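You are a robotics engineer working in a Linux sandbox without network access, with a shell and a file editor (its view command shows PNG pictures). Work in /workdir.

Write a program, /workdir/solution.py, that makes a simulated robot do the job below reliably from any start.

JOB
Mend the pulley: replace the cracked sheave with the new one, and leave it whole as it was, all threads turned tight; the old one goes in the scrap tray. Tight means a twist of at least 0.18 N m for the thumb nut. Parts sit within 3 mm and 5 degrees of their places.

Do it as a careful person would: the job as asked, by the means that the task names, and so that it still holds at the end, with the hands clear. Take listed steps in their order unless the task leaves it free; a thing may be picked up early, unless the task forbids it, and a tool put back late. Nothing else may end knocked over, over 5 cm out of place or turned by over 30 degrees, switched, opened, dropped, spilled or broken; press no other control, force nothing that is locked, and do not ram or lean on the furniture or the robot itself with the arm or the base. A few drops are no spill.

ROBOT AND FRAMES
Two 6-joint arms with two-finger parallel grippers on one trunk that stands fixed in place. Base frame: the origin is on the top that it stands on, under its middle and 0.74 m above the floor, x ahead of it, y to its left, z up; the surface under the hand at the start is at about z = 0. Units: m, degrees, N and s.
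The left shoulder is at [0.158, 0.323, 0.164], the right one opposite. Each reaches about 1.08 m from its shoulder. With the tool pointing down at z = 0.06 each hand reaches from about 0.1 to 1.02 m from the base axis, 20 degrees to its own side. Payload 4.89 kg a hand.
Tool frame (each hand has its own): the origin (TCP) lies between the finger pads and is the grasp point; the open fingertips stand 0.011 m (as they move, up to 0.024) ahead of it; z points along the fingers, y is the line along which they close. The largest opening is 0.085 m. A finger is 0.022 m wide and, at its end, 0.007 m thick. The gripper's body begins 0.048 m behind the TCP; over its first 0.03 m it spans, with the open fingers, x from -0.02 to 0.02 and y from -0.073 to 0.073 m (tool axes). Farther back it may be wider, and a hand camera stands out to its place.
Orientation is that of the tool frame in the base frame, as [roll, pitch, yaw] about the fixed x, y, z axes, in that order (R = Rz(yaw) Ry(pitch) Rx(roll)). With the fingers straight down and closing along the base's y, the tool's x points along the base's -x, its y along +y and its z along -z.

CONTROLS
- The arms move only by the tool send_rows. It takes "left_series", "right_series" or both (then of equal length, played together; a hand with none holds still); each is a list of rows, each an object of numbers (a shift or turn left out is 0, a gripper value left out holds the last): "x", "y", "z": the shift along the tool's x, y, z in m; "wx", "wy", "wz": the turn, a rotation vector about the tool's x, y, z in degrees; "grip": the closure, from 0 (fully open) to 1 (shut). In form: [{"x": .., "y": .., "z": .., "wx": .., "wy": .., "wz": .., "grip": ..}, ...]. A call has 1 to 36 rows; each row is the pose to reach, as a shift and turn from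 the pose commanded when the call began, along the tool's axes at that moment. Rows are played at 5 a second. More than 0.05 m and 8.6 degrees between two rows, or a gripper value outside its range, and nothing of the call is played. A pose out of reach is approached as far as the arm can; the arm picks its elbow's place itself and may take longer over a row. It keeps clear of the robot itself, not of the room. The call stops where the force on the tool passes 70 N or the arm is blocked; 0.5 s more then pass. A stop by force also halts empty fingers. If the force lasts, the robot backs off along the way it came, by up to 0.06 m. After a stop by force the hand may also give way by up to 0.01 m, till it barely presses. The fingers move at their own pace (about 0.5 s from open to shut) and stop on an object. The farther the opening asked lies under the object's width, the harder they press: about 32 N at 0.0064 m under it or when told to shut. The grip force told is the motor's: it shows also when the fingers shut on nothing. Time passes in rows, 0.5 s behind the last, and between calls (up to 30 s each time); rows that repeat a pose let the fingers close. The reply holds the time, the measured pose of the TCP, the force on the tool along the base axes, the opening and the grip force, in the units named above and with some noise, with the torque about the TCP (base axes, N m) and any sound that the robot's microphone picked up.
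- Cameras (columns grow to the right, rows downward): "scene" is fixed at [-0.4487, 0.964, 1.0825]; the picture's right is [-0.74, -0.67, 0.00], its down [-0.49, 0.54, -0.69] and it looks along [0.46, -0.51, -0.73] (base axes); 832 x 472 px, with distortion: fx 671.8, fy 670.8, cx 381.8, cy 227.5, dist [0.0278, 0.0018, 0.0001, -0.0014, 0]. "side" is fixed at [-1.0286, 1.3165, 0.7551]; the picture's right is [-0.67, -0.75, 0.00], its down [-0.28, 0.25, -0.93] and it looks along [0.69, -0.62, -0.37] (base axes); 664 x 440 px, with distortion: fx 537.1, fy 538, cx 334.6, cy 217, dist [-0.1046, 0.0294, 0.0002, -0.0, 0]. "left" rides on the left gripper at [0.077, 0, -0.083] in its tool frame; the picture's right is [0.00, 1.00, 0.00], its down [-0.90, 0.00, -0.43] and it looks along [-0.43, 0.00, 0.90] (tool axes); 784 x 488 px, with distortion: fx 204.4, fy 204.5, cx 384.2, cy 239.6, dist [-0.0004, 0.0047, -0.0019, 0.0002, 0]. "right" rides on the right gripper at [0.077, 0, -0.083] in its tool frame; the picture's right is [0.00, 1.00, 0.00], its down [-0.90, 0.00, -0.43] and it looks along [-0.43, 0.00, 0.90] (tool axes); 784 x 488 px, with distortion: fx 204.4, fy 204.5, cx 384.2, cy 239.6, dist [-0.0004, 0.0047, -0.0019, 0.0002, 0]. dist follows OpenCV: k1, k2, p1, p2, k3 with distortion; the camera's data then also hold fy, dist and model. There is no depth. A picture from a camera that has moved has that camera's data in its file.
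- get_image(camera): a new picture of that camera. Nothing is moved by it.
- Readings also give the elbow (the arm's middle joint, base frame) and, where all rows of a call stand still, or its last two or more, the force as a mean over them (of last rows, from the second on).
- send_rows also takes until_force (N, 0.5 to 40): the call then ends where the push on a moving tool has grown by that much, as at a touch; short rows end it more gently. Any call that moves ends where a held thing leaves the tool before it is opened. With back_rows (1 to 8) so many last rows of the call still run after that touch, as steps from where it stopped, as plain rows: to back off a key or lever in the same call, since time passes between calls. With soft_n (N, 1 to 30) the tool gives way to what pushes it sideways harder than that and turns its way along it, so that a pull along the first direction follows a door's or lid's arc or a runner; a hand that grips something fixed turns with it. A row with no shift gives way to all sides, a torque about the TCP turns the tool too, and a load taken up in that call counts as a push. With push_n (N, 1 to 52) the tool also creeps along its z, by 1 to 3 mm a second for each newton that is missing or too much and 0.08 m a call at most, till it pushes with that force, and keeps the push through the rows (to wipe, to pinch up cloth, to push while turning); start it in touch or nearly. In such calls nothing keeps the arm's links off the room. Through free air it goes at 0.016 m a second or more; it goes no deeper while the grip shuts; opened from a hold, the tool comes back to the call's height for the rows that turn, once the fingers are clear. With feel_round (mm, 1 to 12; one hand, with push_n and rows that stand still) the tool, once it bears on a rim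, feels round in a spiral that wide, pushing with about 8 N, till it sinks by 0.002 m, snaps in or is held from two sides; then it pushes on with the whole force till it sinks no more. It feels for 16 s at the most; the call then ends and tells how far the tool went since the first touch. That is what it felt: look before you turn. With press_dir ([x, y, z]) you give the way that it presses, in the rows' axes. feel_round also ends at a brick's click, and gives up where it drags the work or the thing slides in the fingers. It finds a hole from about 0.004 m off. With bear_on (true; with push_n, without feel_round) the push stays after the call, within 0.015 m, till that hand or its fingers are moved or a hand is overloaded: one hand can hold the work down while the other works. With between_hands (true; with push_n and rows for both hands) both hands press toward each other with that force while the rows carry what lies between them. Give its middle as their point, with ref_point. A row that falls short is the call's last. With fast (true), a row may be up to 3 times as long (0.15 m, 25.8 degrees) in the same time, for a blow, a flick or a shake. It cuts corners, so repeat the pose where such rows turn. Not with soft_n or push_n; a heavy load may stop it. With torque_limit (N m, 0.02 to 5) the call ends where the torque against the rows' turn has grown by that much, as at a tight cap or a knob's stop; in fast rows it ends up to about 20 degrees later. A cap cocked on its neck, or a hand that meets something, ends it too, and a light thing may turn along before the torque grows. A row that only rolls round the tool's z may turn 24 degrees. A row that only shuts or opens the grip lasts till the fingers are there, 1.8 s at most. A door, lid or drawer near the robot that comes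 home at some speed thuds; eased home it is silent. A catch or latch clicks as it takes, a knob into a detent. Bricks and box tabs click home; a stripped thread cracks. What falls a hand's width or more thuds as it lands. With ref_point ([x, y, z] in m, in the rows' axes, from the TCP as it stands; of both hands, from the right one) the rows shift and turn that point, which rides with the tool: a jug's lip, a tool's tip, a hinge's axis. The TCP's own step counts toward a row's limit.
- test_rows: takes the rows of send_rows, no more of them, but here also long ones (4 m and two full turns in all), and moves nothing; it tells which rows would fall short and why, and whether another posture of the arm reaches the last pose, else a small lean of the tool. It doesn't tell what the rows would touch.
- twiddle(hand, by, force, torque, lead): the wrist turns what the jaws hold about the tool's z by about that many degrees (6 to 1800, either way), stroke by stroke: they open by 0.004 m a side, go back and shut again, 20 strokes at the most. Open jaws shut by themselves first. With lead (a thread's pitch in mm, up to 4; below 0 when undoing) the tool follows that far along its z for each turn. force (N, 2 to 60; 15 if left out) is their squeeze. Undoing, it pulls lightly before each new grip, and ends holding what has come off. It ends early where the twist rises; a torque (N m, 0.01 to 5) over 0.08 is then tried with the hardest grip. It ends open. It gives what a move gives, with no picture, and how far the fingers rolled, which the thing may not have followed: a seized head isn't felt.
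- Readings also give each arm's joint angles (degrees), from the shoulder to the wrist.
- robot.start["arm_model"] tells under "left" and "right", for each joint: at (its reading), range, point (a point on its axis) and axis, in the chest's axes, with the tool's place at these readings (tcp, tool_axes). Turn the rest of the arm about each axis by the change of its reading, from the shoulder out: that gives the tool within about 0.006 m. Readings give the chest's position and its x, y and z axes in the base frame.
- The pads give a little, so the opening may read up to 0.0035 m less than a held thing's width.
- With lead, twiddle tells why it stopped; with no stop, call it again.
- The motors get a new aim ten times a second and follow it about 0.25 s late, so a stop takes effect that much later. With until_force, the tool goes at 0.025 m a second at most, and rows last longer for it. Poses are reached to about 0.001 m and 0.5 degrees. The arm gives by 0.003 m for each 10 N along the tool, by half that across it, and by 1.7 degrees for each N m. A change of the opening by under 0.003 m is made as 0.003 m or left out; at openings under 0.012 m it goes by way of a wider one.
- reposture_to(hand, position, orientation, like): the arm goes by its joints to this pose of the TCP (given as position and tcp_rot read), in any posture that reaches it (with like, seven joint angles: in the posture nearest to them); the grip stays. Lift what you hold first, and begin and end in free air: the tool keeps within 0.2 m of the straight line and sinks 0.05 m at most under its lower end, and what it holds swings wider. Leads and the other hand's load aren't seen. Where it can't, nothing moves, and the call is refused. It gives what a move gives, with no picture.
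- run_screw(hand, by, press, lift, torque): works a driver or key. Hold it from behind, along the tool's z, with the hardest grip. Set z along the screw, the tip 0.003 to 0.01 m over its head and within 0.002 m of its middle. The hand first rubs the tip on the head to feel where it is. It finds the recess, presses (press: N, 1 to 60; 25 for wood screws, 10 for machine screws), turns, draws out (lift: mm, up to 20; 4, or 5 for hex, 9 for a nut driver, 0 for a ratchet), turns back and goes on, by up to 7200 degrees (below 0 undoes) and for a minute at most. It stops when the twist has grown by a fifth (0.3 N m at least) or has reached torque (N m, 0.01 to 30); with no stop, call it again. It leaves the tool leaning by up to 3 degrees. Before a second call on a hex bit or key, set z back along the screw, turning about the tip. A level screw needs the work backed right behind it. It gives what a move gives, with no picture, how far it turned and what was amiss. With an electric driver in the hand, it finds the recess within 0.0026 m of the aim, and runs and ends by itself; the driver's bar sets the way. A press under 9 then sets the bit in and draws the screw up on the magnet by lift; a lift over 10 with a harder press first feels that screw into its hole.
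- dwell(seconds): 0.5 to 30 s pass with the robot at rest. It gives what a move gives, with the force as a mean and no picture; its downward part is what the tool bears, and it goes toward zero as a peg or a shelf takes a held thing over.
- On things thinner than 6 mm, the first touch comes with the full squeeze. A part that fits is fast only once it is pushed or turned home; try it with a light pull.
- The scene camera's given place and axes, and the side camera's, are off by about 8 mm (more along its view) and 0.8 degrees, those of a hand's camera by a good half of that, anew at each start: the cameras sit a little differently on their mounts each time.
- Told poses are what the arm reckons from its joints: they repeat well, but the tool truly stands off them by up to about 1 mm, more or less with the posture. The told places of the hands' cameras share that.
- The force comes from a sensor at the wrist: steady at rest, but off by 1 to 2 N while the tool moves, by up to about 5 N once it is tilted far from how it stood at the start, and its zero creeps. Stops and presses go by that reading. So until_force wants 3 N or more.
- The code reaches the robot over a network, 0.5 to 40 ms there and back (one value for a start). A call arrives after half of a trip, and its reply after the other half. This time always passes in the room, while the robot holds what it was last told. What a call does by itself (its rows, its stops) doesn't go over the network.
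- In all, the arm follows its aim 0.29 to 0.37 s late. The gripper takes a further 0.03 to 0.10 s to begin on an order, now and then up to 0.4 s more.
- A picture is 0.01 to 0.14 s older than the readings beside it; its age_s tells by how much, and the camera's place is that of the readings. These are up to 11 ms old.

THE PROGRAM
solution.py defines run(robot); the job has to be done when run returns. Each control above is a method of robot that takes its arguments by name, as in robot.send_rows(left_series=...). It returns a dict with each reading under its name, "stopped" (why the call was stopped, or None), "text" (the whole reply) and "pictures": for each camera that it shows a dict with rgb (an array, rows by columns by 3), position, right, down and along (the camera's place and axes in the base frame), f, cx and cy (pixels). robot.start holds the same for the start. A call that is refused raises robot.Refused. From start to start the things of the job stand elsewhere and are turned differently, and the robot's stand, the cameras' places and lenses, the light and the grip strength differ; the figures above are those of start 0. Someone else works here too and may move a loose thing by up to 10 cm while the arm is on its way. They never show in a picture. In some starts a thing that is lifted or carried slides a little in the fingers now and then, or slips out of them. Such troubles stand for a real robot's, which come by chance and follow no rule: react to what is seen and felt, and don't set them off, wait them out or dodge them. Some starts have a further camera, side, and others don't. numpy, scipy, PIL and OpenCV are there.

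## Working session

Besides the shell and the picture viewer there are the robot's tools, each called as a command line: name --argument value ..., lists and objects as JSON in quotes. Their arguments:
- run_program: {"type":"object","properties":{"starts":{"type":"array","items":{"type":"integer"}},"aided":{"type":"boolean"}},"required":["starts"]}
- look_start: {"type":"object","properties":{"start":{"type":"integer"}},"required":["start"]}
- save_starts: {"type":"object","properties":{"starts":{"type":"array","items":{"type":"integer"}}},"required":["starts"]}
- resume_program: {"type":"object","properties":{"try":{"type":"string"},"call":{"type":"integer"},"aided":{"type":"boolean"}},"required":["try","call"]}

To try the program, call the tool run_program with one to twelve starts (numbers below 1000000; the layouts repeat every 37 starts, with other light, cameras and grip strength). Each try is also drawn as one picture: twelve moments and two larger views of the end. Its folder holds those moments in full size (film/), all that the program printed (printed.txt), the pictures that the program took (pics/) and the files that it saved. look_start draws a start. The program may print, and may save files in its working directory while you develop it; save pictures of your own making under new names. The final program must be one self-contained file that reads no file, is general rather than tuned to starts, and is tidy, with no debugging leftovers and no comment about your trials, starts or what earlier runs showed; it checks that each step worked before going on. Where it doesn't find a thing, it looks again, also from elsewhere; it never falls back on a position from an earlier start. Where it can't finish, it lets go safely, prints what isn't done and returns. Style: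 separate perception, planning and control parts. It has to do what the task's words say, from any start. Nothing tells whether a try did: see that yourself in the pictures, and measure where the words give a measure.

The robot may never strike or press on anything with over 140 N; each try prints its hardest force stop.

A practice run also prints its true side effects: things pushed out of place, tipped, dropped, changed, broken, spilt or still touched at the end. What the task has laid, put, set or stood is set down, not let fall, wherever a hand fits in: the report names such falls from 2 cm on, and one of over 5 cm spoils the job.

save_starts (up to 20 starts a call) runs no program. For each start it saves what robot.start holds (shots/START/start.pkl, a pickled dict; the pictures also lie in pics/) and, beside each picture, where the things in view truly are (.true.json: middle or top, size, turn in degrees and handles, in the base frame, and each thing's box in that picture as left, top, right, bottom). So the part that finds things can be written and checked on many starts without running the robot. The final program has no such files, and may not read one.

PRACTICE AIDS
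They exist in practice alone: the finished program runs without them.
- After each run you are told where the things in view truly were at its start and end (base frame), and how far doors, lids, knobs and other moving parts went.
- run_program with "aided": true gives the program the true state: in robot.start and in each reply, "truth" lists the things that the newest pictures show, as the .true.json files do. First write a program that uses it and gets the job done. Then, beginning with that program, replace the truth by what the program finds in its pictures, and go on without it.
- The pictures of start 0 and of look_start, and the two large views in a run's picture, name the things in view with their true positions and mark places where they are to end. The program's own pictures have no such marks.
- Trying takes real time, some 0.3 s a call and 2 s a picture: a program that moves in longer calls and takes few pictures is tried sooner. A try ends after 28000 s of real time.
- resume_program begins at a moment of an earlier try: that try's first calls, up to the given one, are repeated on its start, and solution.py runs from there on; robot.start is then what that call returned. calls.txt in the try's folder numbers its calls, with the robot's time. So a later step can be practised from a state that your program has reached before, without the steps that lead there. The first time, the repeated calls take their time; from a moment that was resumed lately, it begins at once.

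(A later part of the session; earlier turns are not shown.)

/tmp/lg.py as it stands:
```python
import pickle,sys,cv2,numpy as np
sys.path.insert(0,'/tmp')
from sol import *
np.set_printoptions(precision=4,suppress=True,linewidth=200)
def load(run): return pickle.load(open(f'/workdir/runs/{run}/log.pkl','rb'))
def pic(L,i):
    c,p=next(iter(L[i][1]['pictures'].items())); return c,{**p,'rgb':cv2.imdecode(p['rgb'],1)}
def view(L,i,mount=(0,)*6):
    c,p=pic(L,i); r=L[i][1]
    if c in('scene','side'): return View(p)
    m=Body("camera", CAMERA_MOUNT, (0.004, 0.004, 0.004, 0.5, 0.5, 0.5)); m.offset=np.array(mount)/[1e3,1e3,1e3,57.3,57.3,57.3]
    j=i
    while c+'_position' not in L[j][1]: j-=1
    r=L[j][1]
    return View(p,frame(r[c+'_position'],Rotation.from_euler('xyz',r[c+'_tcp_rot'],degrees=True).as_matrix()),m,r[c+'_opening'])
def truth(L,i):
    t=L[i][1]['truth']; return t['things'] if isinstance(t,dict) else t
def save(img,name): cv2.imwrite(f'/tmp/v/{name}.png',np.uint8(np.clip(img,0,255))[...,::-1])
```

run_program --starts '[37,1,0,30,7,12,19,23,26,33]' --aided true

```text
start 37: the program ran to its end; ended at 976 s after 511 calls; force stops 0; side effects: none; picture: runs/032_start37/film.png
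truly, at the start (base frame, m): pulley shell middle [0.12, 0.159, 0.037], turned -55.0 degrees; sheave middle [-0.051, 0.469, 0.007], turned 10.0 degrees; middle plate middle [0.132, 0.142, 0.039], turned -55.0 degrees; sheave middle [0.132, 0.142, 0.043], turned -55.0 degrees; outer cheek middle [0.132, 0.142, 0.055], turned -55.0 degrees; thumb nut middle [0.105, 0.18, 0.066], turned -55.0 degrees; thumb nut middle [0.159, 0.105, 0.066], turned -55.0 degrees; cracked sheave middle [0.132, 0.142, 0.019], turned -55.0 degrees; scrap top [0.117, -0.14, 0.004], turned -90.0 degrees; leaflet middle [0.396, 0.212, 0.133], turned -89.0 degrees; scrap tray middle [0.117, -0.14, 0.015], turned -90.0 degrees
truly, at the end (base frame, m): pulley shell middle [0.12, 0.162, 0.037], turned -53.0 degrees; sheave middle [0.132, 0.146, 0.019], turned -168.0 degrees; middle plate middle [0.132, 0.146, 0.039], turned -52.0 degrees; sheave middle [0.132, 0.146, 0.043], turned -39.0 degrees; outer cheek middle [0.132, 0.146, 0.056], turned -52.0 degrees; thumb nut middle [0.157, 0.183, 0.01], turned -88.0 degrees; thumb nut middle [0.16, 0.109, 0.067], turned 72.0 degrees; cracked sheave middle [0.118, -0.122, 0.011], turned 92.0 degrees; scrap top [0.117, -0.14, 0.004], turned -90.0 degrees; scrap tray middle [0.117, -0.14, 0.015], turned -90.0 degrees
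Mishap: the first thumb nut slipped from the fingers.
Mishap: the outer cheek slipped from the fingers.
Mishap: the outer cheek slipped from the fingers.
Mishap: the outer cheek slipped from the fingers.
Mishap: the lower sheave slipped from the fingers.
Mishap: the fingers met something on their way to the new sheave.
Mishap: the new sheave slipped from the fingers.
Mishap: the new sheave slipped from the fingers.
Mishap: the new sheave slipped from the fingers.
Mishap: the outer cheek slipped from the fingers.
Mishap: the second thumb nut slipped from the fingers.
Mishap: the second thumb nut slipped from the fingers.
Mishap: the second thumb nut slipped from the fingers.
Mishap: the fingers met something on their way to the second thumb nut.
Mishap: the fingers met something on their way to the second thumb nut.
Mishap: the fingers met something on their way to the second thumb nut.
Mishap: the fingers met something on their way to the second thumb nut.
Mishap: the fingers met something on their way to the second thumb nut.
Stopped: the fingers met something on their way to the second thumb nut. Not done: put the pulley together with the new sheave; turn the thumb nuts tight; leave the pulley in its place and check it.

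start 1: the program ran to its end; ended at 688 s after 358 calls; force stops 0; side effects: none; picture: runs/032_start1/film.png
truly, at the start (base frame, m): pulley shell middle [0.121, 0.102, 0.037], turned -94.0 degrees; sheave middle [-0.072, 0.277, 0.007], turned 116.0 degrees; middle plate middle [0.12, 0.081, 0.039], turned -94.0 degrees; outer cheek middle [0.12, 0.081, 0.055], turned -94.0 degrees; thumb nut middle [0.123, 0.127, 0.066], turned -94.0 degrees; thumb nut middle [0.117, 0.035, 0.066], turned -94.0 degrees; leaflet middle [0.386, 0.199, 0.133], turned -93.0 degrees
truly, at the end (base frame, m): pulley shell middle [0.137, 0.105, 0.037], turned -93.0 degrees; sheave middle [0.136, 0.084, 0.019], turned 104.0 degrees; middle plate middle [0.137, 0.084, 0.039], turned -93.0 degrees; sheave middle [0.136, 0.084, 0.043], turned -65.0 degrees; outer cheek middle [0.136, 0.084, 0.056], turned -93.0 degrees; thumb nut middle [0.073, 0.156, 0.01], turned -105.0 degrees; thumb nut middle [0.254, -0.013, 0.007], turned 133.0 degrees; cracked sheave middle [0.12, -0.17, 0.011], turned -90.0 degrees; scrap top [0.117, -0.19, 0.004], turned -90.0 degrees; scrap tray middle [0.117, -0.19, 0.015], turned -90.0 degrees
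Mishap: the outer cheek slipped from the fingers.
Mishap: the outer cheek slipped from the fingers.
Mishap: the lower sheave slipped from the fingers.
Mishap: the new sheave slipped from the fingers.
Mishap: the upper sheave slipped from the fingers.
Mishap: the outer cheek slipped from the fingers.
Mishap: the first thumb nut slipped from the fingers.
Mishap: the first thumb nut slipped from the fingers.
Mishap: the right hand finds no free way.
Mishap: the right hand finds no free way.
Mishap: the right hand finds no free way.
Mishap: the right hand finds no free way.
Stopped: the right hand finds no free way. Not done: put the pulley together with the new sheave; turn the thumb nuts tight; leave the pulley in its place and check it.
Mishap: the right hand finds no free way.
Mishap: the right hand finds no free way.
Mishap: the right hand finds no free way.
Mishap: the right hand finds no free way.

start 0: the program ran to its end; ended at 1371 s after 688 calls; force stops 0; side effects: none; picture: runs/032_start0/film.png
truly, at the start (base frame, m): pulley shell middle [0.12, 0.159, 0.037], turned -55.0 degrees; sheave middle [-0.051, 0.469, 0.007], turned 10.0 degrees; middle plate middle [0.132, 0.142, 0.039], turned -55.0 degrees; outer cheek middle [0.132, 0.142, 0.055], turned -55.0 degrees; thumb nut middle [0.105, 0.18, 0.066], turned -55.0 degrees; thumb nut middle [0.159, 0.105, 0.066], turned -55.0 degrees; scrap top [0.117, -0.14, 0.004], turned -90.0 degrees; leaflet middle [0.396, 0.212, 0.133], turned -89.0 degrees
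truly, at the end (base frame, m): pulley shell middle [0.12, 0.159, 0.037], turned -55.0 degrees; sheave middle [0.132, 0.142, 0.019], turned -162.0 degrees; middle plate middle [0.133, 0.142, 0.039], turned -55.0 degrees; sheave middle [0.133, 0.142, 0.043], turned -44.0 degrees; outer cheek middle [0.132, 0.142, 0.055], turned -55.0 degrees; thumb nut middle [0.106, 0.18, 0.066], turned -34.0 degrees; thumb nut middle [0.159, 0.104, 0.066], turned 113.0 degrees; cracked sheave middle [0.117, -0.122, 0.011], turned -60.0 degrees; scrap top [0.117, -0.14, 0.004], turned -90.0 degrees; scrap tray middle [0.117, -0.14, 0.015], turned -90.0 degrees
Mishap: the second thumb nut slipped from the fingers.
Mishap: the second thumb nut slipped from the fingers.
Mishap: the second thumb nut slipped from the fingers.
Mishap: the outer cheek slipped from the fingers.
Mishap: the middle plate slipped from the fingers.
Mishap: the middle plate slipped from the fingers.
Mishap: the middle plate slipped from the fingers.
Mishap: the middle plate slipped from the fingers.
Mishap: the new sheave slipped from the fingers.
Mishap: the first thumb nut slipped from the fingers.
Mishap: the first thumb nut slipped from the fingers.
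Mishap: the first thumb nut slipped from the fingers.
The first thumb nut is tight: 0.27 N m.
The second thumb nut is tight: 0.31 N m.
The pulley is mended.

start 30: the program ran to its end; ended at 1114 s after 606 calls; force stops 0; side effects: none; picture: runs/032_start30/film.png
truly, at the start (base frame, m): pulley shell middle [0.143, 0.17, 0.037], turned -77.0 degrees; sheave middle [-0.076, 0.44, 0.007], turned 96.0 degrees; middle plate middle [0.148, 0.15, 0.039], turned -77.0 degrees; sheave middle [0.148, 0.15, 0.043], turned -77.0 degrees; outer cheek middle [0.148, 0.15, 0.055], turned -77.0 degrees; thumb nut middle [0.137, 0.194, 0.066], turned -77.0 degrees; thumb nut middle [0.158, 0.105, 0.066], turned -77.0 degrees; cracked sheave middle [0.148, 0.15, 0.019], turned -77.0 degrees; scrap top [0.117, -0.14, 0.004], turned -90.0 degrees; leaflet middle [0.384, 0.123, 0.133], turned -87.0 degrees; scrap tray middle [0.117, -0.14, 0.015], turned -90.0 degrees
truly, at the end (base frame, m): pulley shell middle [0.143, 0.169, 0.037], turned -77.0 degrees; sheave middle [0.147, 0.149, 0.019], turned 159.0 degrees; middle plate middle [0.148, 0.149, 0.039], turned -78.0 degrees; sheave middle [0.147, 0.149, 0.043], turned -95.0 degrees; outer cheek middle [0.148, 0.149, 0.055], turned -77.0 degrees; thumb nut middle [0.137, 0.194, 0.066], turned 159.0 degrees; thumb nut middle [0.158, 0.104, 0.066], turned -136.0 degrees; cracked sheave middle [0.117, -0.122, 0.011], turned -89.0 degrees; scrap top [0.117, -0.14, 0.004], turned -90.0 degrees; scrap tray middle [0.117, -0.14, 0.015], turned -90.0 degrees; leaflet middle [0.384, 0.123, 0.133], turned -87.0 degrees
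Mishap: the first thumb nut slipped from the fingers.
Mishap: the second thumb nut slipped from the fingers.
Mishap: the lower sheave slipped from the fingers.
Mishap: the upper sheave slipped from the fingers.
Mishap: the upper sheave slipped from the fingers.
Mishap: the outer cheek slipped from the fingers.
Mishap: the outer cheek slipped from the fingers.
Mishap: the outer cheek slipped from the fingers.
Mishap: the second thumb nut slipped from the fingers.
Mishap: the second thumb nut slipped from the fingers.
The first thumb nut is tight: 0.29 N m.
The second thumb nut is tight: 0.32 N m.
The pulley is mended.

start 7: the program ran to its end; ended at 977 s after 477 calls; force stops 0; side effects: none; picture: runs/032_start7/film.png
truly, at the start (base frame, m): pulley shell middle [0.3, 0.093, 0.037], turned -121.0 degrees; sheave middle [0.261, 0.428, 0.007], turned -118.0 degrees; middle plate middle [0.289, 0.075, 0.039], turned -121.0 degrees; sheave middle [0.289, 0.075, 0.043], turned -121.0 degrees; outer cheek middle [0.289, 0.075, 0.055], turned -121.0 degrees; thumb nut middle [0.313, 0.115, 0.066], turned -121.0 degrees; thumb nut middle [0.266, 0.036, 0.066], turned -121.0 degrees; cracked sheave middle [0.289, 0.075, 0.019], turned -121.0 degrees; scrap top [0.317, -0.14, 0.004], turned -90.0 degrees; leaflet middle [0.604, 0.228, 0.133], turned -91.0 degrees; scrap tray middle [0.317, -0.14, 0.015], turned -90.0 degrees
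truly, at the end (base frame, m): pulley shell middle [0.29, 0.1, 0.037], turned -115.0 degrees; sheave middle [0.281, 0.082, 0.019], turned -175.0 degrees; middle plate middle [0.281, 0.082, 0.039], turned -115.0 degrees; outer cheek middle [0.281, 0.082, 0.056], turned -116.0 degrees; thumb nut middle [0.254, 0.127, 0.01], turned -85.0 degrees; thumb nut middle [0.349, 0.036, 0.01], turned 70.0 degrees; cracked sheave middle [0.318, -0.14, 0.011], turned -96.0 degrees; scrap top [0.317, -0.14, 0.004], turned -90.0 degrees; scrap tray middle [0.317, -0.14, 0.015], turned -90.0 degrees
Mishap: the new sheave slipped from the fingers.
Mishap: the second thumb nut slipped from the fingers.
Mishap: the lower sheave slipped from the fingers.
Mishap: the upper sheave slipped from the fingers.
Mishap: the upper sheave slipped from the fingers.
Mishap: the upper sheave slipped from the fingers.
Mishap: the first thumb nut slipped from the fingers.
Mishap: the first thumb nut slipped from the fingers.
Mishap: the first thumb nut slipped from the fingers.
Mishap: the first thumb nut slipped from the fingers.
Mishap: the fingers met something on their way to the first thumb nut.
Mishap: the fingers met something on their way to the first thumb nut.
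Mishap: the first thumb nut isn't where it was seen.
Mishap: the first thumb nut isn't where it was seen.
Mishap: the first thumb nut isn't where it was seen.
Mishap: the first thumb nut isn't where it was seen.
Mishap: the first thumb nut isn't where it was seen.
Mishap: the first thumb nut isn't where it was seen.
Stopped: the first thumb nut isn't where it was seen. Not done: put the pulley together with the new sheave; turn the thumb nuts tight; leave the pulley in its place and check it.

start 12: the program ran to its end; ended at 520 s after 229 calls; force stops 0; side effects: none; picture: runs/032_start12/film.png
truly, at the start (base frame, m): pulley shell middle [0.194, 0.083, 0.037], turned -66.0 degrees; sheave middle [0.085, 0.276, 0.007], turned 1.0 degrees; middle plate middle [0.203, 0.064, 0.039], turned -66.0 degrees; sheave middle [0.203, 0.064, 0.043], turned -66.0 degrees; outer cheek middle [0.203, 0.064, 0.055], turned -66.0 degrees; thumb nut middle [0.184, 0.106, 0.066], turned -66.0 degrees; thumb nut middle [0.221, 0.022, 0.066], turned -66.0 degrees; cracked sheave middle [0.203, 0.064, 0.019], turned -66.0 degrees; scrap top [0.217, -0.19, 0.004], turned -90.0 degrees; leaflet middle [0.45, 0.121, 0.133], turned -90.0 degrees; scrap tray middle [0.217, -0.19, 0.015], turned -90.0 degrees
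truly, at the end (base frame, m): pulley shell middle [0.195, 0.082, 0.037], turned -65.0 degrees; sheave middle [0.276, 0.12, 0.01], turned 122.0 degrees; middle plate middle [0.204, 0.064, 0.039], turned -65.0 degrees; outer cheek middle [0.203, 0.064, 0.056], turned -66.0 degrees; thumb nut middle [0.184, 0.017, 0.013], turned -19.0 degrees; thumb nut middle [0.132, 0.036, 0.01], turned -47.0 degrees; scrap top [0.217, -0.19, 0.004], turned -90.0 degrees; scrap tray middle [0.217, -0.19, 0.015], turned -90.0 degrees; leaflet middle [0.45, 0.121, 0.133], turned -90.0 degrees
Mishap: the second thumb nut slipped from the fingers.
Mishap: the fingers met something on their way to the second thumb nut.
Mishap: the fingers met something on their way to the second thumb nut.
Mishap: the fingers met something on their way to the second thumb nut.
Mishap: the fingers met something on their way to the second thumb nut.
Mishap: the second thumb nut slipped from the fingers.
Stopped: the second thumb nut slipped from the fingers. Not done: take the pulley apart; put the cracked sheave in the scrap tray; put the pulley together with the new sheave; turn the thumb nuts tight; leave the pulley in its place and check it.

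start 19: the program ran to its end; ended at 979 s after 554 calls; force stops 0; side effects: none; picture: runs/032_start19/film.png
truly, at the start (base frame, m): pulley shell middle [0.269, 0.157, 0.037], turned -41.0 degrees; sheave middle [0.258, 0.352, 0.007], turned 118.0 degrees; middle plate middle [0.285, 0.144, 0.039], turned -41.0 degrees; sheave middle [0.285, 0.144, 0.043], turned -41.0 degrees; outer cheek middle [0.285, 0.144, 0.055], turned -41.0 degrees; thumb nut middle [0.25, 0.174, 0.066], turned -41.0 degrees; thumb nut middle [0.32, 0.114, 0.066], turned -41.0 degrees; cracked sheave middle [0.285, 0.144, 0.019], turned -41.0 degrees; scrap top [0.267, -0.19, 0.004], turned -90.0 degrees; leaflet middle [0.561, 0.032, 0.133], turned -90.0 degrees; scrap tray middle [0.267, -0.19, 0.015], turned -90.0 degrees
truly, at the end (base frame, m): pulley shell middle [0.268, 0.158, 0.037], turned -41.0 degrees; sheave middle [0.284, 0.145, 0.019], turned -178.0 degrees; middle plate middle [0.283, 0.144, 0.039], turned -42.0 degrees; sheave middle [0.283, 0.144, 0.043], turned -53.0 degrees; outer cheek middle [0.284, 0.144, 0.055], turned -42.0 degrees; thumb nut middle [0.249, 0.175, 0.066], turned 173.0 degrees; thumb nut middle [0.318, 0.114, 0.066], turned 3.0 degrees; cracked sheave middle [0.268, -0.191, 0.011], turned -90.0 degrees; scrap top [0.267, -0.19, 0.004], turned -90.0 degrees; scrap tray middle [0.267, -0.19, 0.015], turned -90.0 degrees; leaflet middle [0.561, 0.032, 0.133], turned -90.0 degrees
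Mishap: the outer cheek slipped from the fingers.
Mishap: the outer cheek slipped from the fingers.
Mishap: the middle plate slipped from the fingers.
Mishap: the new sheave slipped from the fingers.
Mishap: the middle plate slipped from the fingers.
Mishap: the outer cheek slipped from the fingers.
Mishap: the outer cheek slipped from the fingers.
Mishap: the first thumb nut slipped from the fingers.
The first thumb nut is tight: 0.27 N m.
The second thumb nut is tight: 0.29 N m.
The pulley is mended.

start 23: the program ran to its end; ended at 380 s after 183 calls; force stops 0; side effects: none; picture: runs/032_start23/film.png
truly, at the start (base frame, m): pulley shell middle [0.27, 0.185, 0.037], turned -54.0 degrees; sheave middle [0.314, 0.408, 0.007], turned -138.0 degrees; middle plate middle [0.282, 0.168, 0.039], turned -54.0 degrees; sheave middle [0.282, 0.168, 0.043], turned -54.0 degrees; outer cheek middle [0.282, 0.168, 0.055], turned -54.0 degrees; thumb nut middle [0.255, 0.205, 0.066], turned -54.0 degrees; thumb nut middle [0.309, 0.131, 0.066], turned -54.0 degrees; cracked sheave middle [0.282, 0.168, 0.019], turned -54.0 degrees; scrap top [0.267, -0.14, 0.004], turned -90.0 degrees; leaflet middle [0.542, 0.157, 0.133], turned -93.0 degrees; scrap tray middle [0.267, -0.14, 0.015], turned -90.0 degrees
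truly, at the end (base frame, m): pulley shell middle [0.268, 0.187, 0.037], turned -53.0 degrees; sheave middle [0.277, 0.293, 0.01], turned -175.0 degrees; middle plate middle [0.281, 0.17, 0.039], turned -53.0 degrees; sheave middle [0.281, 0.171, 0.043], turned -53.0 degrees; outer cheek middle [0.281, 0.17, 0.055], turned -53.0 degrees; thumb nut middle [0.253, 0.207, 0.066], turned -53.0 degrees; thumb nut middle [0.317, 0.153, 0.073], turned 7.0 degrees; cracked sheave middle [0.281, 0.171, 0.019], turned -52.0 degrees; scrap top [0.267, -0.14, 0.004], turned -90.0 degrees; scrap tray middle [0.267, -0.14, 0.015], turned -90.0 degrees
Mishap: the new sheave slipped from the fingers.
Mishap: the first thumb nut slipped from the fingers.
Mishap: the fingers didn't shut on the first thumb nut.
Mishap: the first thumb nut slipped from the fingers.
Mishap: the fingers didn't shut on the first thumb nut.
Mishap: the views of the left camera disagree.
Mishap: the views of the left camera disagree.
Stopped: the views of the left camera disagree. Not done: take the pulley apart; put the cracked sheave in the scrap tray; put the pulley together with the new sheave; turn the thumb nuts tight; leave the pulley in its place and check it.

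start 26: the program ran to its end; ended at 845 s after 442 calls; force stops 0; side effects: none; picture: runs/032_start26/film.png
truly, at the start (base frame, m): pulley shell middle [0.285, 0.187, 0.037], turned -128.0 degrees; sheave middle [0.307, 0.365, 0.007], turned -159.0 degrees; middle plate middle [0.272, 0.17, 0.039], turned -128.0 degrees; sheave middle [0.272, 0.17, 0.043], turned -128.0 degrees; outer cheek middle [0.272, 0.17, 0.055], turned -128.0 degrees; thumb nut middle [0.3, 0.207, 0.066], turned -128.0 degrees; thumb nut middle [0.243, 0.134, 0.066], turned -128.0 degrees; cracked sheave middle [0.272, 0.17, 0.019], turned -128.0 degrees; scrap top [0.267, -0.19, 0.004], turned -90.0 degrees; leaflet middle [0.525, 0.008, 0.133], turned -95.0 degrees; scrap tray middle [0.267, -0.19, 0.015], turned -90.0 degrees
truly, at the end (base frame, m): pulley shell middle [0.3, 0.173, 0.037], turned -148.0 degrees; sheave middle [0.283, 0.163, 0.019], turned -170.0 degrees; middle plate middle [0.282, 0.162, 0.039], turned -149.0 degrees; sheave middle [0.283, 0.163, 0.043], turned -161.0 degrees; outer cheek middle [0.283, 0.163, 0.056], turned -149.0 degrees; thumb nut middle [0.244, 0.21, 0.01], turned -89.0 degrees; thumb nut middle [0.243, 0.138, 0.067], turned -26.0 degrees; cracked sheave middle [0.266, -0.189, 0.011], turned -126.0 degrees; scrap top [0.267, -0.19, 0.004], turned -90.0 degrees; scrap tray middle [0.267, -0.19, 0.015], turned -90.0 degrees; leaflet middle [0.525, 0.008, 0.133], turned -95.0 degrees
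Mishap: the new sheave slipped from the fingers.
Mishap: the new sheave slipped from the fingers.
Mishap: the first thumb nut slipped from the fingers.
Mishap: the second thumb nut slipped from the fingers.
Mishap: the lower sheave slipped from the fingers.
Mishap: the new sheave slipped from the fingers.
Mishap: the outer cheek slipped from the fingers.
Mishap: the outer cheek slipped from the fingers.
Mishap: the outer cheek slipped from the fingers.
Mishap: the second thumb nut slipped from the fingers.
Mishap: the second thumb nut slipped from the fingers.
Mishap: the second thumb nut slipped from the fingers.
Mishap: the second thumb nut isn't where it was seen.
Mishap: the second thumb nut isn't where it was seen.
Mishap: the second thumb nut isn't where it was seen.
Stopped: the second thumb nut isn't where it was seen. Not done: put the pulley together with the new sheave; turn the thumb nuts tight; leave the pulley in its place and check it.

start 33: the program ran to its end; ended at 1089 s after 597 calls; force stops 0; side effects: none; picture: runs/032_start33/film.png
truly, at the start (base frame, m): pulley shell middle [0.324, 0.184, 0.037], turned -86.0 degrees; sheave middle [0.306, 0.429, 0.007], turned -17.0 degrees; middle plate middle [0.326, 0.163, 0.039], turned -86.0 degrees; sheave middle [0.326, 0.163, 0.043], turned -86.0 degrees; outer cheek middle [0.326, 0.163, 0.055], turned -86.0 degrees; thumb nut middle [0.323, 0.209, 0.066], turned -86.0 degrees; thumb nut middle [0.329, 0.117, 0.066], turned -86.0 degrees; cracked sheave middle [0.326, 0.163, 0.019], turned -86.0 degrees; scrap top [0.317, -0.14, 0.004], turned -90.0 degrees; leaflet middle [0.56, 0.155, 0.133], turned -96.0 degrees; scrap tray middle [0.317, -0.14, 0.015],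 turned -90.0 degrees
truly, at the end (base frame, m): pulley shell middle [0.325, 0.184, 0.037], turned -86.0 degrees; sheave middle [0.326, 0.164, 0.019], turned -101.0 degrees; middle plate middle [0.326, 0.164, 0.039], turned -86.0 degrees; outer cheek middle [0.326, 0.164, 0.055], turned -86.0 degrees; thumb nut middle [0.323, 0.21, 0.066], turned 107.0 degrees; thumb nut middle [0.329, 0.118, 0.066], turned -163.0 degrees; cracked sheave middle [0.316, -0.142, 0.011], turned 39.0 degrees; scrap top [0.317, -0.14, 0.004], turned -90.0 degrees; scrap tray middle [0.317, -0.14, 0.015], turned -90.0 degrees
Mishap: the outer cheek slipped from the fingers.
Mishap: the upper sheave slipped from the fingers.
Mishap: the upper sheave slipped from the fingers.
Mishap: the upper sheave slipped from the fingers.
Mishap: the middle plate slipped from the fingers.
Mishap: the lower sheave slipped from the fingers.
Mishap: the lower sheave slipped from the fingers.
Mishap: the new sheave didn't go over the pins.
Mishap: the middle plate slipped from the fingers.
Mishap: the middle plate slipped from the fingers.
Mishap: the middle plate slipped from the fingers.
Mishap: the second thumb nut slipped from the fingers.
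Mishap: the second thumb nut slipped from the fingers.
The first thumb nut is tight: 0.34 N m.
The second thumb nut is tight: 0.32 N m.
The pulley is mended.
```

```bash
cd /workdir; cat /tmp/tr.sh /tmp/tail.sh /tmp/lastq.py; for r in 37 1; do echo "=== $r"; grep -n "##" runs/032_start$r/trace.txt | tail -12 | cut -c1-120; wc -l runs/032_start$r/trace.txt; done
```

```text
#!/bin/bash
# tr.sh run from to
awk -v a=$2 -v b=$3 '{ if ($1 ~ /^[0-9]+$/) n=$1; if (n>=a && n<=b) print }' /workdir/runs/$1/trace.txt | sed -E 's/STOP stopped in row ([0-9]+) \([a-z ]+\): the force on the tool changed.*/STOP\1f/; s/<(put_together|take_apart|_run_code|_run_module_as_main)//g; s/, /,/g' | cut -c1-${4:-150}
#!/bin/bash
# tail.sh run n : lines from the last slip on
f=/workdir/runs/$1/trace.txt
n=$(grep -n "slipped" $f | tail -${3:-1} | head -1 | cut -d: -f1)
tail -n +$((n-1)) $f | head -${2:-14} | sed -E 's/ q7 [-0-9.]+//; s/ Tz [-0-9.]+//; s/STOP stopped in row ([0-9]+) \([a-z ]+\): the force on the tool changed.*/STOP\1f/; s/<(put_together|take_apart|_run_code|_run_module_as_main|_take2)//g; s/, /,/g; s/  +/ /g' | cut -c1-${4:-190}
from lg import *
import re
rows=[]
for a in sys.argv[1:]:
    run,*ids=a.split(':')
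    L=load(run); ims=[]
    for i in ids:
        c,p=pic(L,int(i)); im=p['rgb'][100:340,230:550]
        ims.append(cv2.resize(im,None,fx=1.5,fy=1.5,interpolation=cv2.INTER_CUBIC))
    rows.append(np.hstack(ims))
save(np.vstack(rows),'last')
=== 37
345:## Mishap: the new sheave slipped from the fingers.
362:## Mishap: the new sheave slipped from the fingers.
447:## Mishap: the outer cheek slipped from the fingers.
540:## Mishap: the second thumb nut slipped from the fingers.
564:## Mishap: the second thumb nut slipped from the fingers.
594:## Mishap: the second thumb nut slipped from the fingers.
611:## Mishap: the fingers met something on their way to the second thumb nut.
626:## Mishap: the fingers met something on their way to the second thumb nut.
642:## Mishap: the fingers met something on their way to the second thumb nut.
656:## Mishap: the fingers met something on their way to the second thumb nut.
670:## Mishap: the fingers met something on their way to the second thumb nut.
677:## Stopped: the fingers met something on their way to the second thumb nut. Not done: put the pulley together with t
679 runs/032_start37/trace.txt
=== 1
351:## Mishap: the outer cheek slipped from the fingers.
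387:## Mishap: the first thumb nut slipped from the fingers.
440:## Mishap: the first thumb nut slipped from the fingers.
456:## Mishap: the right hand finds no free way.
457:## Mishap: the right hand finds no free way.
458:## Mishap: the right hand finds no free way.
459:## Mishap: the right hand finds no free way.
460:## Stopped: the right hand finds no free way. Not done: put the pulley together with the new sheave; turn the thumb 
461:## Mishap: the right hand finds no free way.
462:## Mishap: the right hand finds no free way.
463:## Mishap: the right hand finds no free way.
464:## Mishap: the right hand finds no free way.
469 runs/032_start1/trace.txt
```

```bash
cd /workdir; sed -n 104,268p src/e_task.py
```

```text
    # ---- Looking ---------------------------------------------------------------------

    def view_of(self, hand, target, distance, without=()):
        """A picture of a place by a hand's camera, or None if the hand can't look there."""
        stance = self.planner.viewpoint(hand.arm, target, distance, without)
        if stance is None:
            return None
        self.travel(hand, stance, None if hand.arm.load else 0.085)
        return hand.look()

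    def fixed_views(self):
        return [View(self.robot.get_image(camera=name)["pictures"][name]) for name in self.cameras]

    def overviews(self, near):
        """Ever wider looks round a place and then all over the table: view, centre and span."""
        busy = any(hand.arm.load for hand in self.hands)
        base = self.left.arm.shoulder[:2]
        places = [np.array(near[:2]), np.array([0.25, 0.1]), np.array([0.25, -0.2]),
                  *(base + offset for offset in ((0.22, 0), (0, -0.2), (-0.16, 0), (0.05, 0.22)))]
        for place in places:
            hand = self.left if np.linalg.norm(place - base) < 0.23 else self.right
            if not busy or hand.arm.load:
                view = self.view_of(self.use(hand), np.append(place, 0.02), FAR, ["pulley"])
                if view is not None:
                    yield view, place, 0.22

    def see_pulley(self, view, span=0.12, centre=None, also=()):
        """Look for the pulley in a view. Where someone has moved it, that is its place from then on."""
        before = self.bench.pulley
        found = self.eyes.pulley(view, before[:2, 3] if centre is None else centre, span,
                                 ON_TABLE if self.right.calibrated and view.mount is self.right.mount else ANY_HEIGHT, also)
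        if found and self.home is not None and apart(before, self.bench.pulley) > 0.03:
            self.home = self.bench.pulley @ inverse(before) @ self.home
        return found

    def find_pulley(self):
        """Look at the pulley closely, after a search if need be; gives its bodies."""
        bench, wider = self.bench, self.overviews(self.bench.pulley[:, 3])
        for _ in range(6):
            before = bench.pulley
            view = self.view_of(self.use(self.right), carry(before, (0, 0, 0.045)), CLOSE, ["pulley"])
            found = view is not None and self.see_pulley(view)
            if found and apart(before, bench.pulley) < 0.03:
                return found[0]
            if not found and not any(self.see_pulley(view, span, centre) for view, centre, span in wider):
                break
        raise Trouble("the pulley can't be found")

    def see_loose(self, hand, view, part, centre):
        if hand.calibrated:
            return self.eyes.part_anyhow(view, part, centre, 0.12)
        return self.eyes.part(view, part, centre, 0.12, ANY_HEIGHT)

    def inspect(self, part, sighting):
        """Look closely whether a part lies where it seems to; near the pulley it may lie high up."""
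        bench = self.bench
        pose = flat(sighting.x, sighting.y, bench.ground((sighting.x, sighting.y)), sighting.yaw)
        target = carry(pose, (0, 0, 0.045 if apart(pose, bench.pulley) < 0.12 else part.height))
        for hand in sorted(self.hands, key=lambda hand: hand is not (self.hand_for(part, pose) or self.right)):
            view = self.view_of(self.use(hand), target, CLOSE, [part, "pulley", "lid"])
            if view is not None:
                if self.see_loose(hand, view, part, pose[:2, 3]):
                    part.place = "loose"
                break
        return part.place == "loose"

    def look_round(self, part):
        """Look for a part from all sides of where it was lost."""
        hand = self.use(self.right)
        for stance in self.planner.ring_of_views(hand.arm, np.append(part.pose[:2, 3], 0.045), ["pulley"]):
            self.travel(hand, stance, 0.085)
            if self.see_loose(hand, hand.look(), part, part.pose[:2, 3]):
                part.place = "loose"
                break
        return part.place == "loose"

    def take_stock(self, hand, pose):
        """Look again at the things round a place where something was in the way."""
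        bench = self.bench
        view = None if bench.pulley is None else self.view_of(hand, np.append(pose[:2, 3], 0.03), 0.25, ["pulley"])
        if view is not None:
            if hand is self.right and apart(bench.pulley, pose) < 0.2:
                self.see_pulley(view)
            for part in bench.at("loose"):
                if apart(part.pose, pose) < 0.2:
                    self.see_loose(hand, view, part, part.pose[:2, 3])

    def fell_home(self, part):
        """Whether a lost part has dropped onto its place in the pulley."""
        bench, lost_at = self.bench, part.pose
        covered = any(other.seat[2, 3] > part.seat[2, 3] for other in bench.at("pulley"))
        if covered or apart(lost_at, bench.pulley @ part.seat) > 0.05:
            return False
        part.place, part.raised = "pulley", THREAD * (part.shape == "nut")
        view = self.view_of(self.use(self.right), carry(bench.pulley @ part.seat, (0, 0, part.height)), CLOSE, ["pulley"])
        found = view is not None and self.see_pulley(view)
        if not found or found[0][part].support < 0.4:
            part.place, part.pose, part.raised = "lost", lost_at, 0.0
        return part.place == "pulley"

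    def find_part(self, part, sightings=()):
        """Find a part whose place isn't known, beginning with these sightings."""
        part.place, part.askew = "lost", False
        if part.pose is not None:
            last = Sighting(1.0, *part.pose[:2, 3], yaw_of(part.pose))
            if self.fell_home(part) or self.inspect(part, last) or self.look_round(part):
                return
        near = self.left.arm.shoulder + (0.22, 0, 0) if part.pose is None else part.pose[:, 3]
        further = (self.eyes.sightings(view, part, centre, span)[:2] for view, centre, span in self.overviews(near))
        vain = []
        for sighting in itertools.chain(sightings, itertools.chain.from_iterable(further)):
            if sighting.score > 0.5 and all(np.hypot(sighting.x - s.x, sighting.y - s.y) > 0.03 for s in vain):
                if self.inspect(part, sighting):
                    return
                vain.append(sighting)
        raise Trouble(f"the {part.name} can't be found")

    def find_tray(self):
        bench = self.bench
        if bench.tray is not None:
            view = self.view_of(self.use(self.right), carry(bench.tray, (0, 0, TRAY_TOP)), 0.15, ["lid"])
            if view is not None and self.eyes.tray(view, bench.tray[:2, 3], 0.12):
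                return
        if not any(self.eyes.tray(*look) for look in self.overviews((0.25, -0.2))):
            raise Trouble("the scrap tray can't be found")

    def calibrate(self, hand, part=None):
        """Learn how a hand's camera sits on its mount, from views round the pulley or a part."""
        pose = self.bench.pulley if part is None else part.pose
        findings = []
        for stance in self.planner.ring_of_views(hand.arm, carry(pose, (0, 0, 0.045 if part is None else part.height)),
                                                 [part or "pulley"]):
            self.travel(hand, stance, 0.085)
            view = hand.look()
            found = self.see_pulley(view) if part is None else self.eyes.part(view, part, pose[:2, 3], 0.12, ANY_HEIGHT)
            if found:
                findings.append((view, *found))
        hand.calibrated = len(findings) >= 3 and self.eyes.calibrate(findings)
        if not hand.calibrated:
            raise Mishap(f"the views of the {hand.name} camera disagree")

    def survey(self):
        bench, right = self.bench, self.right
        for hand in self.hands:
            hand.rise(CRUISE - hand.pose[2, 3], 0.03)
        self.retry(self.rest, self.left)
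        for place in ((0.28, 0.08), (0.36, 0.0), (0.22, -0.08)):
            self.retry(self.hover, right, frame((*place, CRUISE), pointing_down(0)), 0.0)
            view = right.look()
            if self.eyes.room([view]) and self.see_pulley(view, 0.22, bench.mat[:2, 3]):
                break
        else:
            raise Trouble("the pulley on its mat can't be found")
        self.eyes.tray(view, (bench.mat[0, 3], -0.15), 0.22)
        base = self.left.arm.shoulder[:2]
        sightings = [s for v in (view, *self.fixed_views()) for s in self.eyes.sightings(v, bench.spare, base, 0.4)[:2]]
        self.retry(self.calibrate, right)
        self.eyes.room([view])
        self.retry(self.find_pulley)
        self.home = bench.pulley
        if bench.tray is None:
            self.retry(self.find_tray)
        self.retry(self.find_part, bench.spare, sorted(sightings, reverse=True)[:3])
        self.bring(bench.spare, "loose")
```

```bash
cd /workdir; bash /tmp/tail.sh 032_start37 34 1 200; echo; echo =====1; bash /tmp/tail.sh 032_start1 22 1 200
```

```text
455 r go<travel<hover<line_up 3 t879 [0.1383,0.1867,0.1108] F [-0.3,-0.3,-0.3] op 0.0384 
## Mishap: the second thumb nut slipped from the fingers.
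456 r go<travel<view_of<fell_home 2 t881 [0.1285,0.1694,0.1529] F [0.0,-0.5,-0.1] op 0.0852 
457 PIC right look<view_of<fell_home<find_part
 pulley [ 0.1327 0.146 0.0027 126.1279] shell 0.65/23 e(-0.4 0.6 0.2 0.1); middl 1.00/3 e(-0.2 1.1 -0.3 0.1); sheav 0.00/0 e(-0.3 0.0 -0.3); cheek 0.93/131 e(-0.6 0.1 -0.3 -0.3); sheav 0.00/0 e(-0.3 0
458 r go<travel<view_of<inspect 3 t884 [0.1577,0.1672,0.1288] F [-1.1,-0.8,-0.1] op 0.0852 
459 PIC right look<view_of<inspect<find_part
 sightings second thumb nut [(0.894,0.156,0.183,-110.5),(0.441,0.192,0.083,-110.5)]
 part [ 0.1557 0.1839 0.0028 -110.4996] nut 0.86/44 e(-1.3 0.9 -0.2 tilt180)
 ANYHOW second thumb nut True True [0.157 0.183 0.01 ] tilt 180 | true [([0.157,0.183,0.01],180)]
460 r go<travel<hover<reach_for 18 t890 [0.1604,0.1774,0.1242] F [-1.2,-0.3,-0.1] op 0.0439 
461 r go<travel<hover<reach_for 18 t894 [0.1629,0.1871,0.12] F [-1.6,0.2,-0.3] op 0.0439 
462 PIC right look<reach_for<take
 sightings second thumb nut [(0.791,0.159,0.183,-142.415),(0.577,0.125,0.193,-142.415),(0.541,0.171,0.129,-142.415)]
 part None None
 ANYHOW second thumb nut True True [0.157 0.183 0.01 ] tilt 180 | true [([0.157,0.183,0.01],180)]
463 r go<slide<come_down<take 1 t898 [0.1628,0.187,0.1199] F [-1.5,0.2,-0.4] op 0.0439 
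464 r lower<come_down<take 23 t901 [0.1636,0.1875,0.0721] F [-1.2,0.4,0.0] op 0.0439 STOP14f
## Mishap: the fingers met something on their way to the second thumb nut.
465 r open_to<back_off<run_down 1 t902 [0.1635,0.1875,0.072] F [-1.67,0.03,-0.35] op 0.056 
466 r come_up<back_off<run_down 1 t903 [0.1636,0.1873,0.0821] F [-1.6,0.0,-0.5] op 0.056 
467 r come_up<back_off<run_down 1 t904 [0.1633,0.1871,0.0919] F [-1.5,-0.2,-0.4] op 0.056 
468 r come_up<back_off<run_down 1 t905 [0.1636,0.1878,0.1026] F [-1.3,-0.4,-0.6] op 0.056 
469 r go<travel<view_of<take_stock 5 t907 [0.1603,0.1848,0.1864] F [-0.5,-0.4,-0.3] op 0.0852 
470 PIC right look<view_of<take_stock<run_down
 pulley [ 0.1333 0.146 0.0027 126.4991] shell 0.88/58 e(0.1 0.4 0.2 0.5); middl 1.00/6 e(0.5 0.8 -0.3 0.6); sheav 0.00/0 e(0.3 0.0 -0.3); cheek 1.00/86 e(1.3 1.2 -0.3 0.4); sheav 0.00/0 e(0.3 -0.0 -0.
 sightings second thumb nut [(0.768,0.157,0.185,-142.415),(0.637,0.143,0.071,-142.415),(0.543,0.161,0.085,-142.415)]
 part [ 0.1577 0.1843 0.0031 -142.4151] nut 0.87/38 e(0.7 1.3 0.1 tilt180)
 ANYHOW second thumb nut True True [0.157 0.184 0.01 ] tilt 180 | true [([0.157,0.183,0.01],180)]
471 r go<travel<hover<shove 12 t913 [0.1525,0.1976,0.1566] F [-0.4,-0.5,-0.3] op 0.0 
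472 r go<travel<hover<shove 12 t916 [0.1436,0.21,0.1267] F [-1.2,-0.3,-0.3] op 0.0 
473 r go<slide<come_down<shove 1 t916 [0.1437,0.2101,0.1267] F [-1.2,-0.4,0.1] op 0.0 
474 r lower<come_down<shove<reach_for 24 t921 [0.1435,0.2107,0.0526] F [-1.1,-0.5,-0.5] op 0.0 STOP21f
## Mishap: the fingers met something on their way to the second thumb nut.

=====1
344 r go<travel<hover<park 5 t642 [0.2447,-0.0162,0.0702] F [-1.8,0.0,-0.3] op 0.0381 
## Mishap: the first thumb nut slipped from the fingers.
345 r open_to<back_off<run_down 1 t643 [0.2447,-0.0162,0.0702] F [-1.89,0.22,-0.13] op 0.0499 
346 r go<travel<view_of<inspect 11 t647 [0.2257,-0.0041,0.094] F [-0.7,-0.1,-0.9] op 0.0851 
347 PIC right look<view_of<inspect<find_part
 sightings first thumb nut [(0.948,0.255,-0.013,175.028),(0.583,0.149,0.029,175.028),(0.56,0.321,0.039,175.028)]
 part [ 0.2544 -0.0123 0.0001 175.0281] nut 0.79/56 e(1.4 0.7 0.1 tilt180)
 ANYHOW first thumb nut True True [ 0.253 -0.012 0.007] tilt 180 | true [([0.253,-0.013,0.007],180)]
348 r go<travel<hover<reach_for 13 t652 [0.2439,-0.0162,0.0694] F [-2.3,0.8,-0.3] op 0.0445 
349 PIC right look<reach_for<take
 sightings first thumb nut [(0.967,0.253,-0.012,-15.379),(0.591,0.365,0.108,-15.379),(0.493,0.337,0.026,-15.379)]
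 part [ 0.2526 -0.0125 -0.0004 -15.3795] nut 0.84/50 e(-0.4 0.5 -0.4 tilt180)
 ANYHOW first thumb nut True True [ 0.254 -0.012 0.007] tilt 180 | true [([0.253,-0.013,0.007],180)]
350 r go<slide<come_down<take 1 t655 [0.2439,-0.0162,0.0693] F [-2.8,0.9,-0.4] op 0.0445 
351 r lower<come_down<take 12 t658 [0.2438,-0.0167,0.0243] F [-2.3,0.8,-0.2] op 0.0445 
352 r shut_on<grasp<take 1 t660 [0.2437,-0.0167,0.0244] F [-2.56,0.71,0.02] op 0.0256 
353 r go<slide<rise<take 6 t661 [0.2436,-0.016,0.0689] F [-2.6,0.7,-1.2] op 0.0256 
## Mishap: the right hand finds no free way.
## Mishap: the right hand finds no free way.
## Mishap: the right hand finds no free way.
## Mishap: the right hand finds no free way.
## Stopped: the right hand finds no free way. Not done: put the pulley together with the new sheave; turn the thumb nuts tight; leave the pulley in its place and check it.
```

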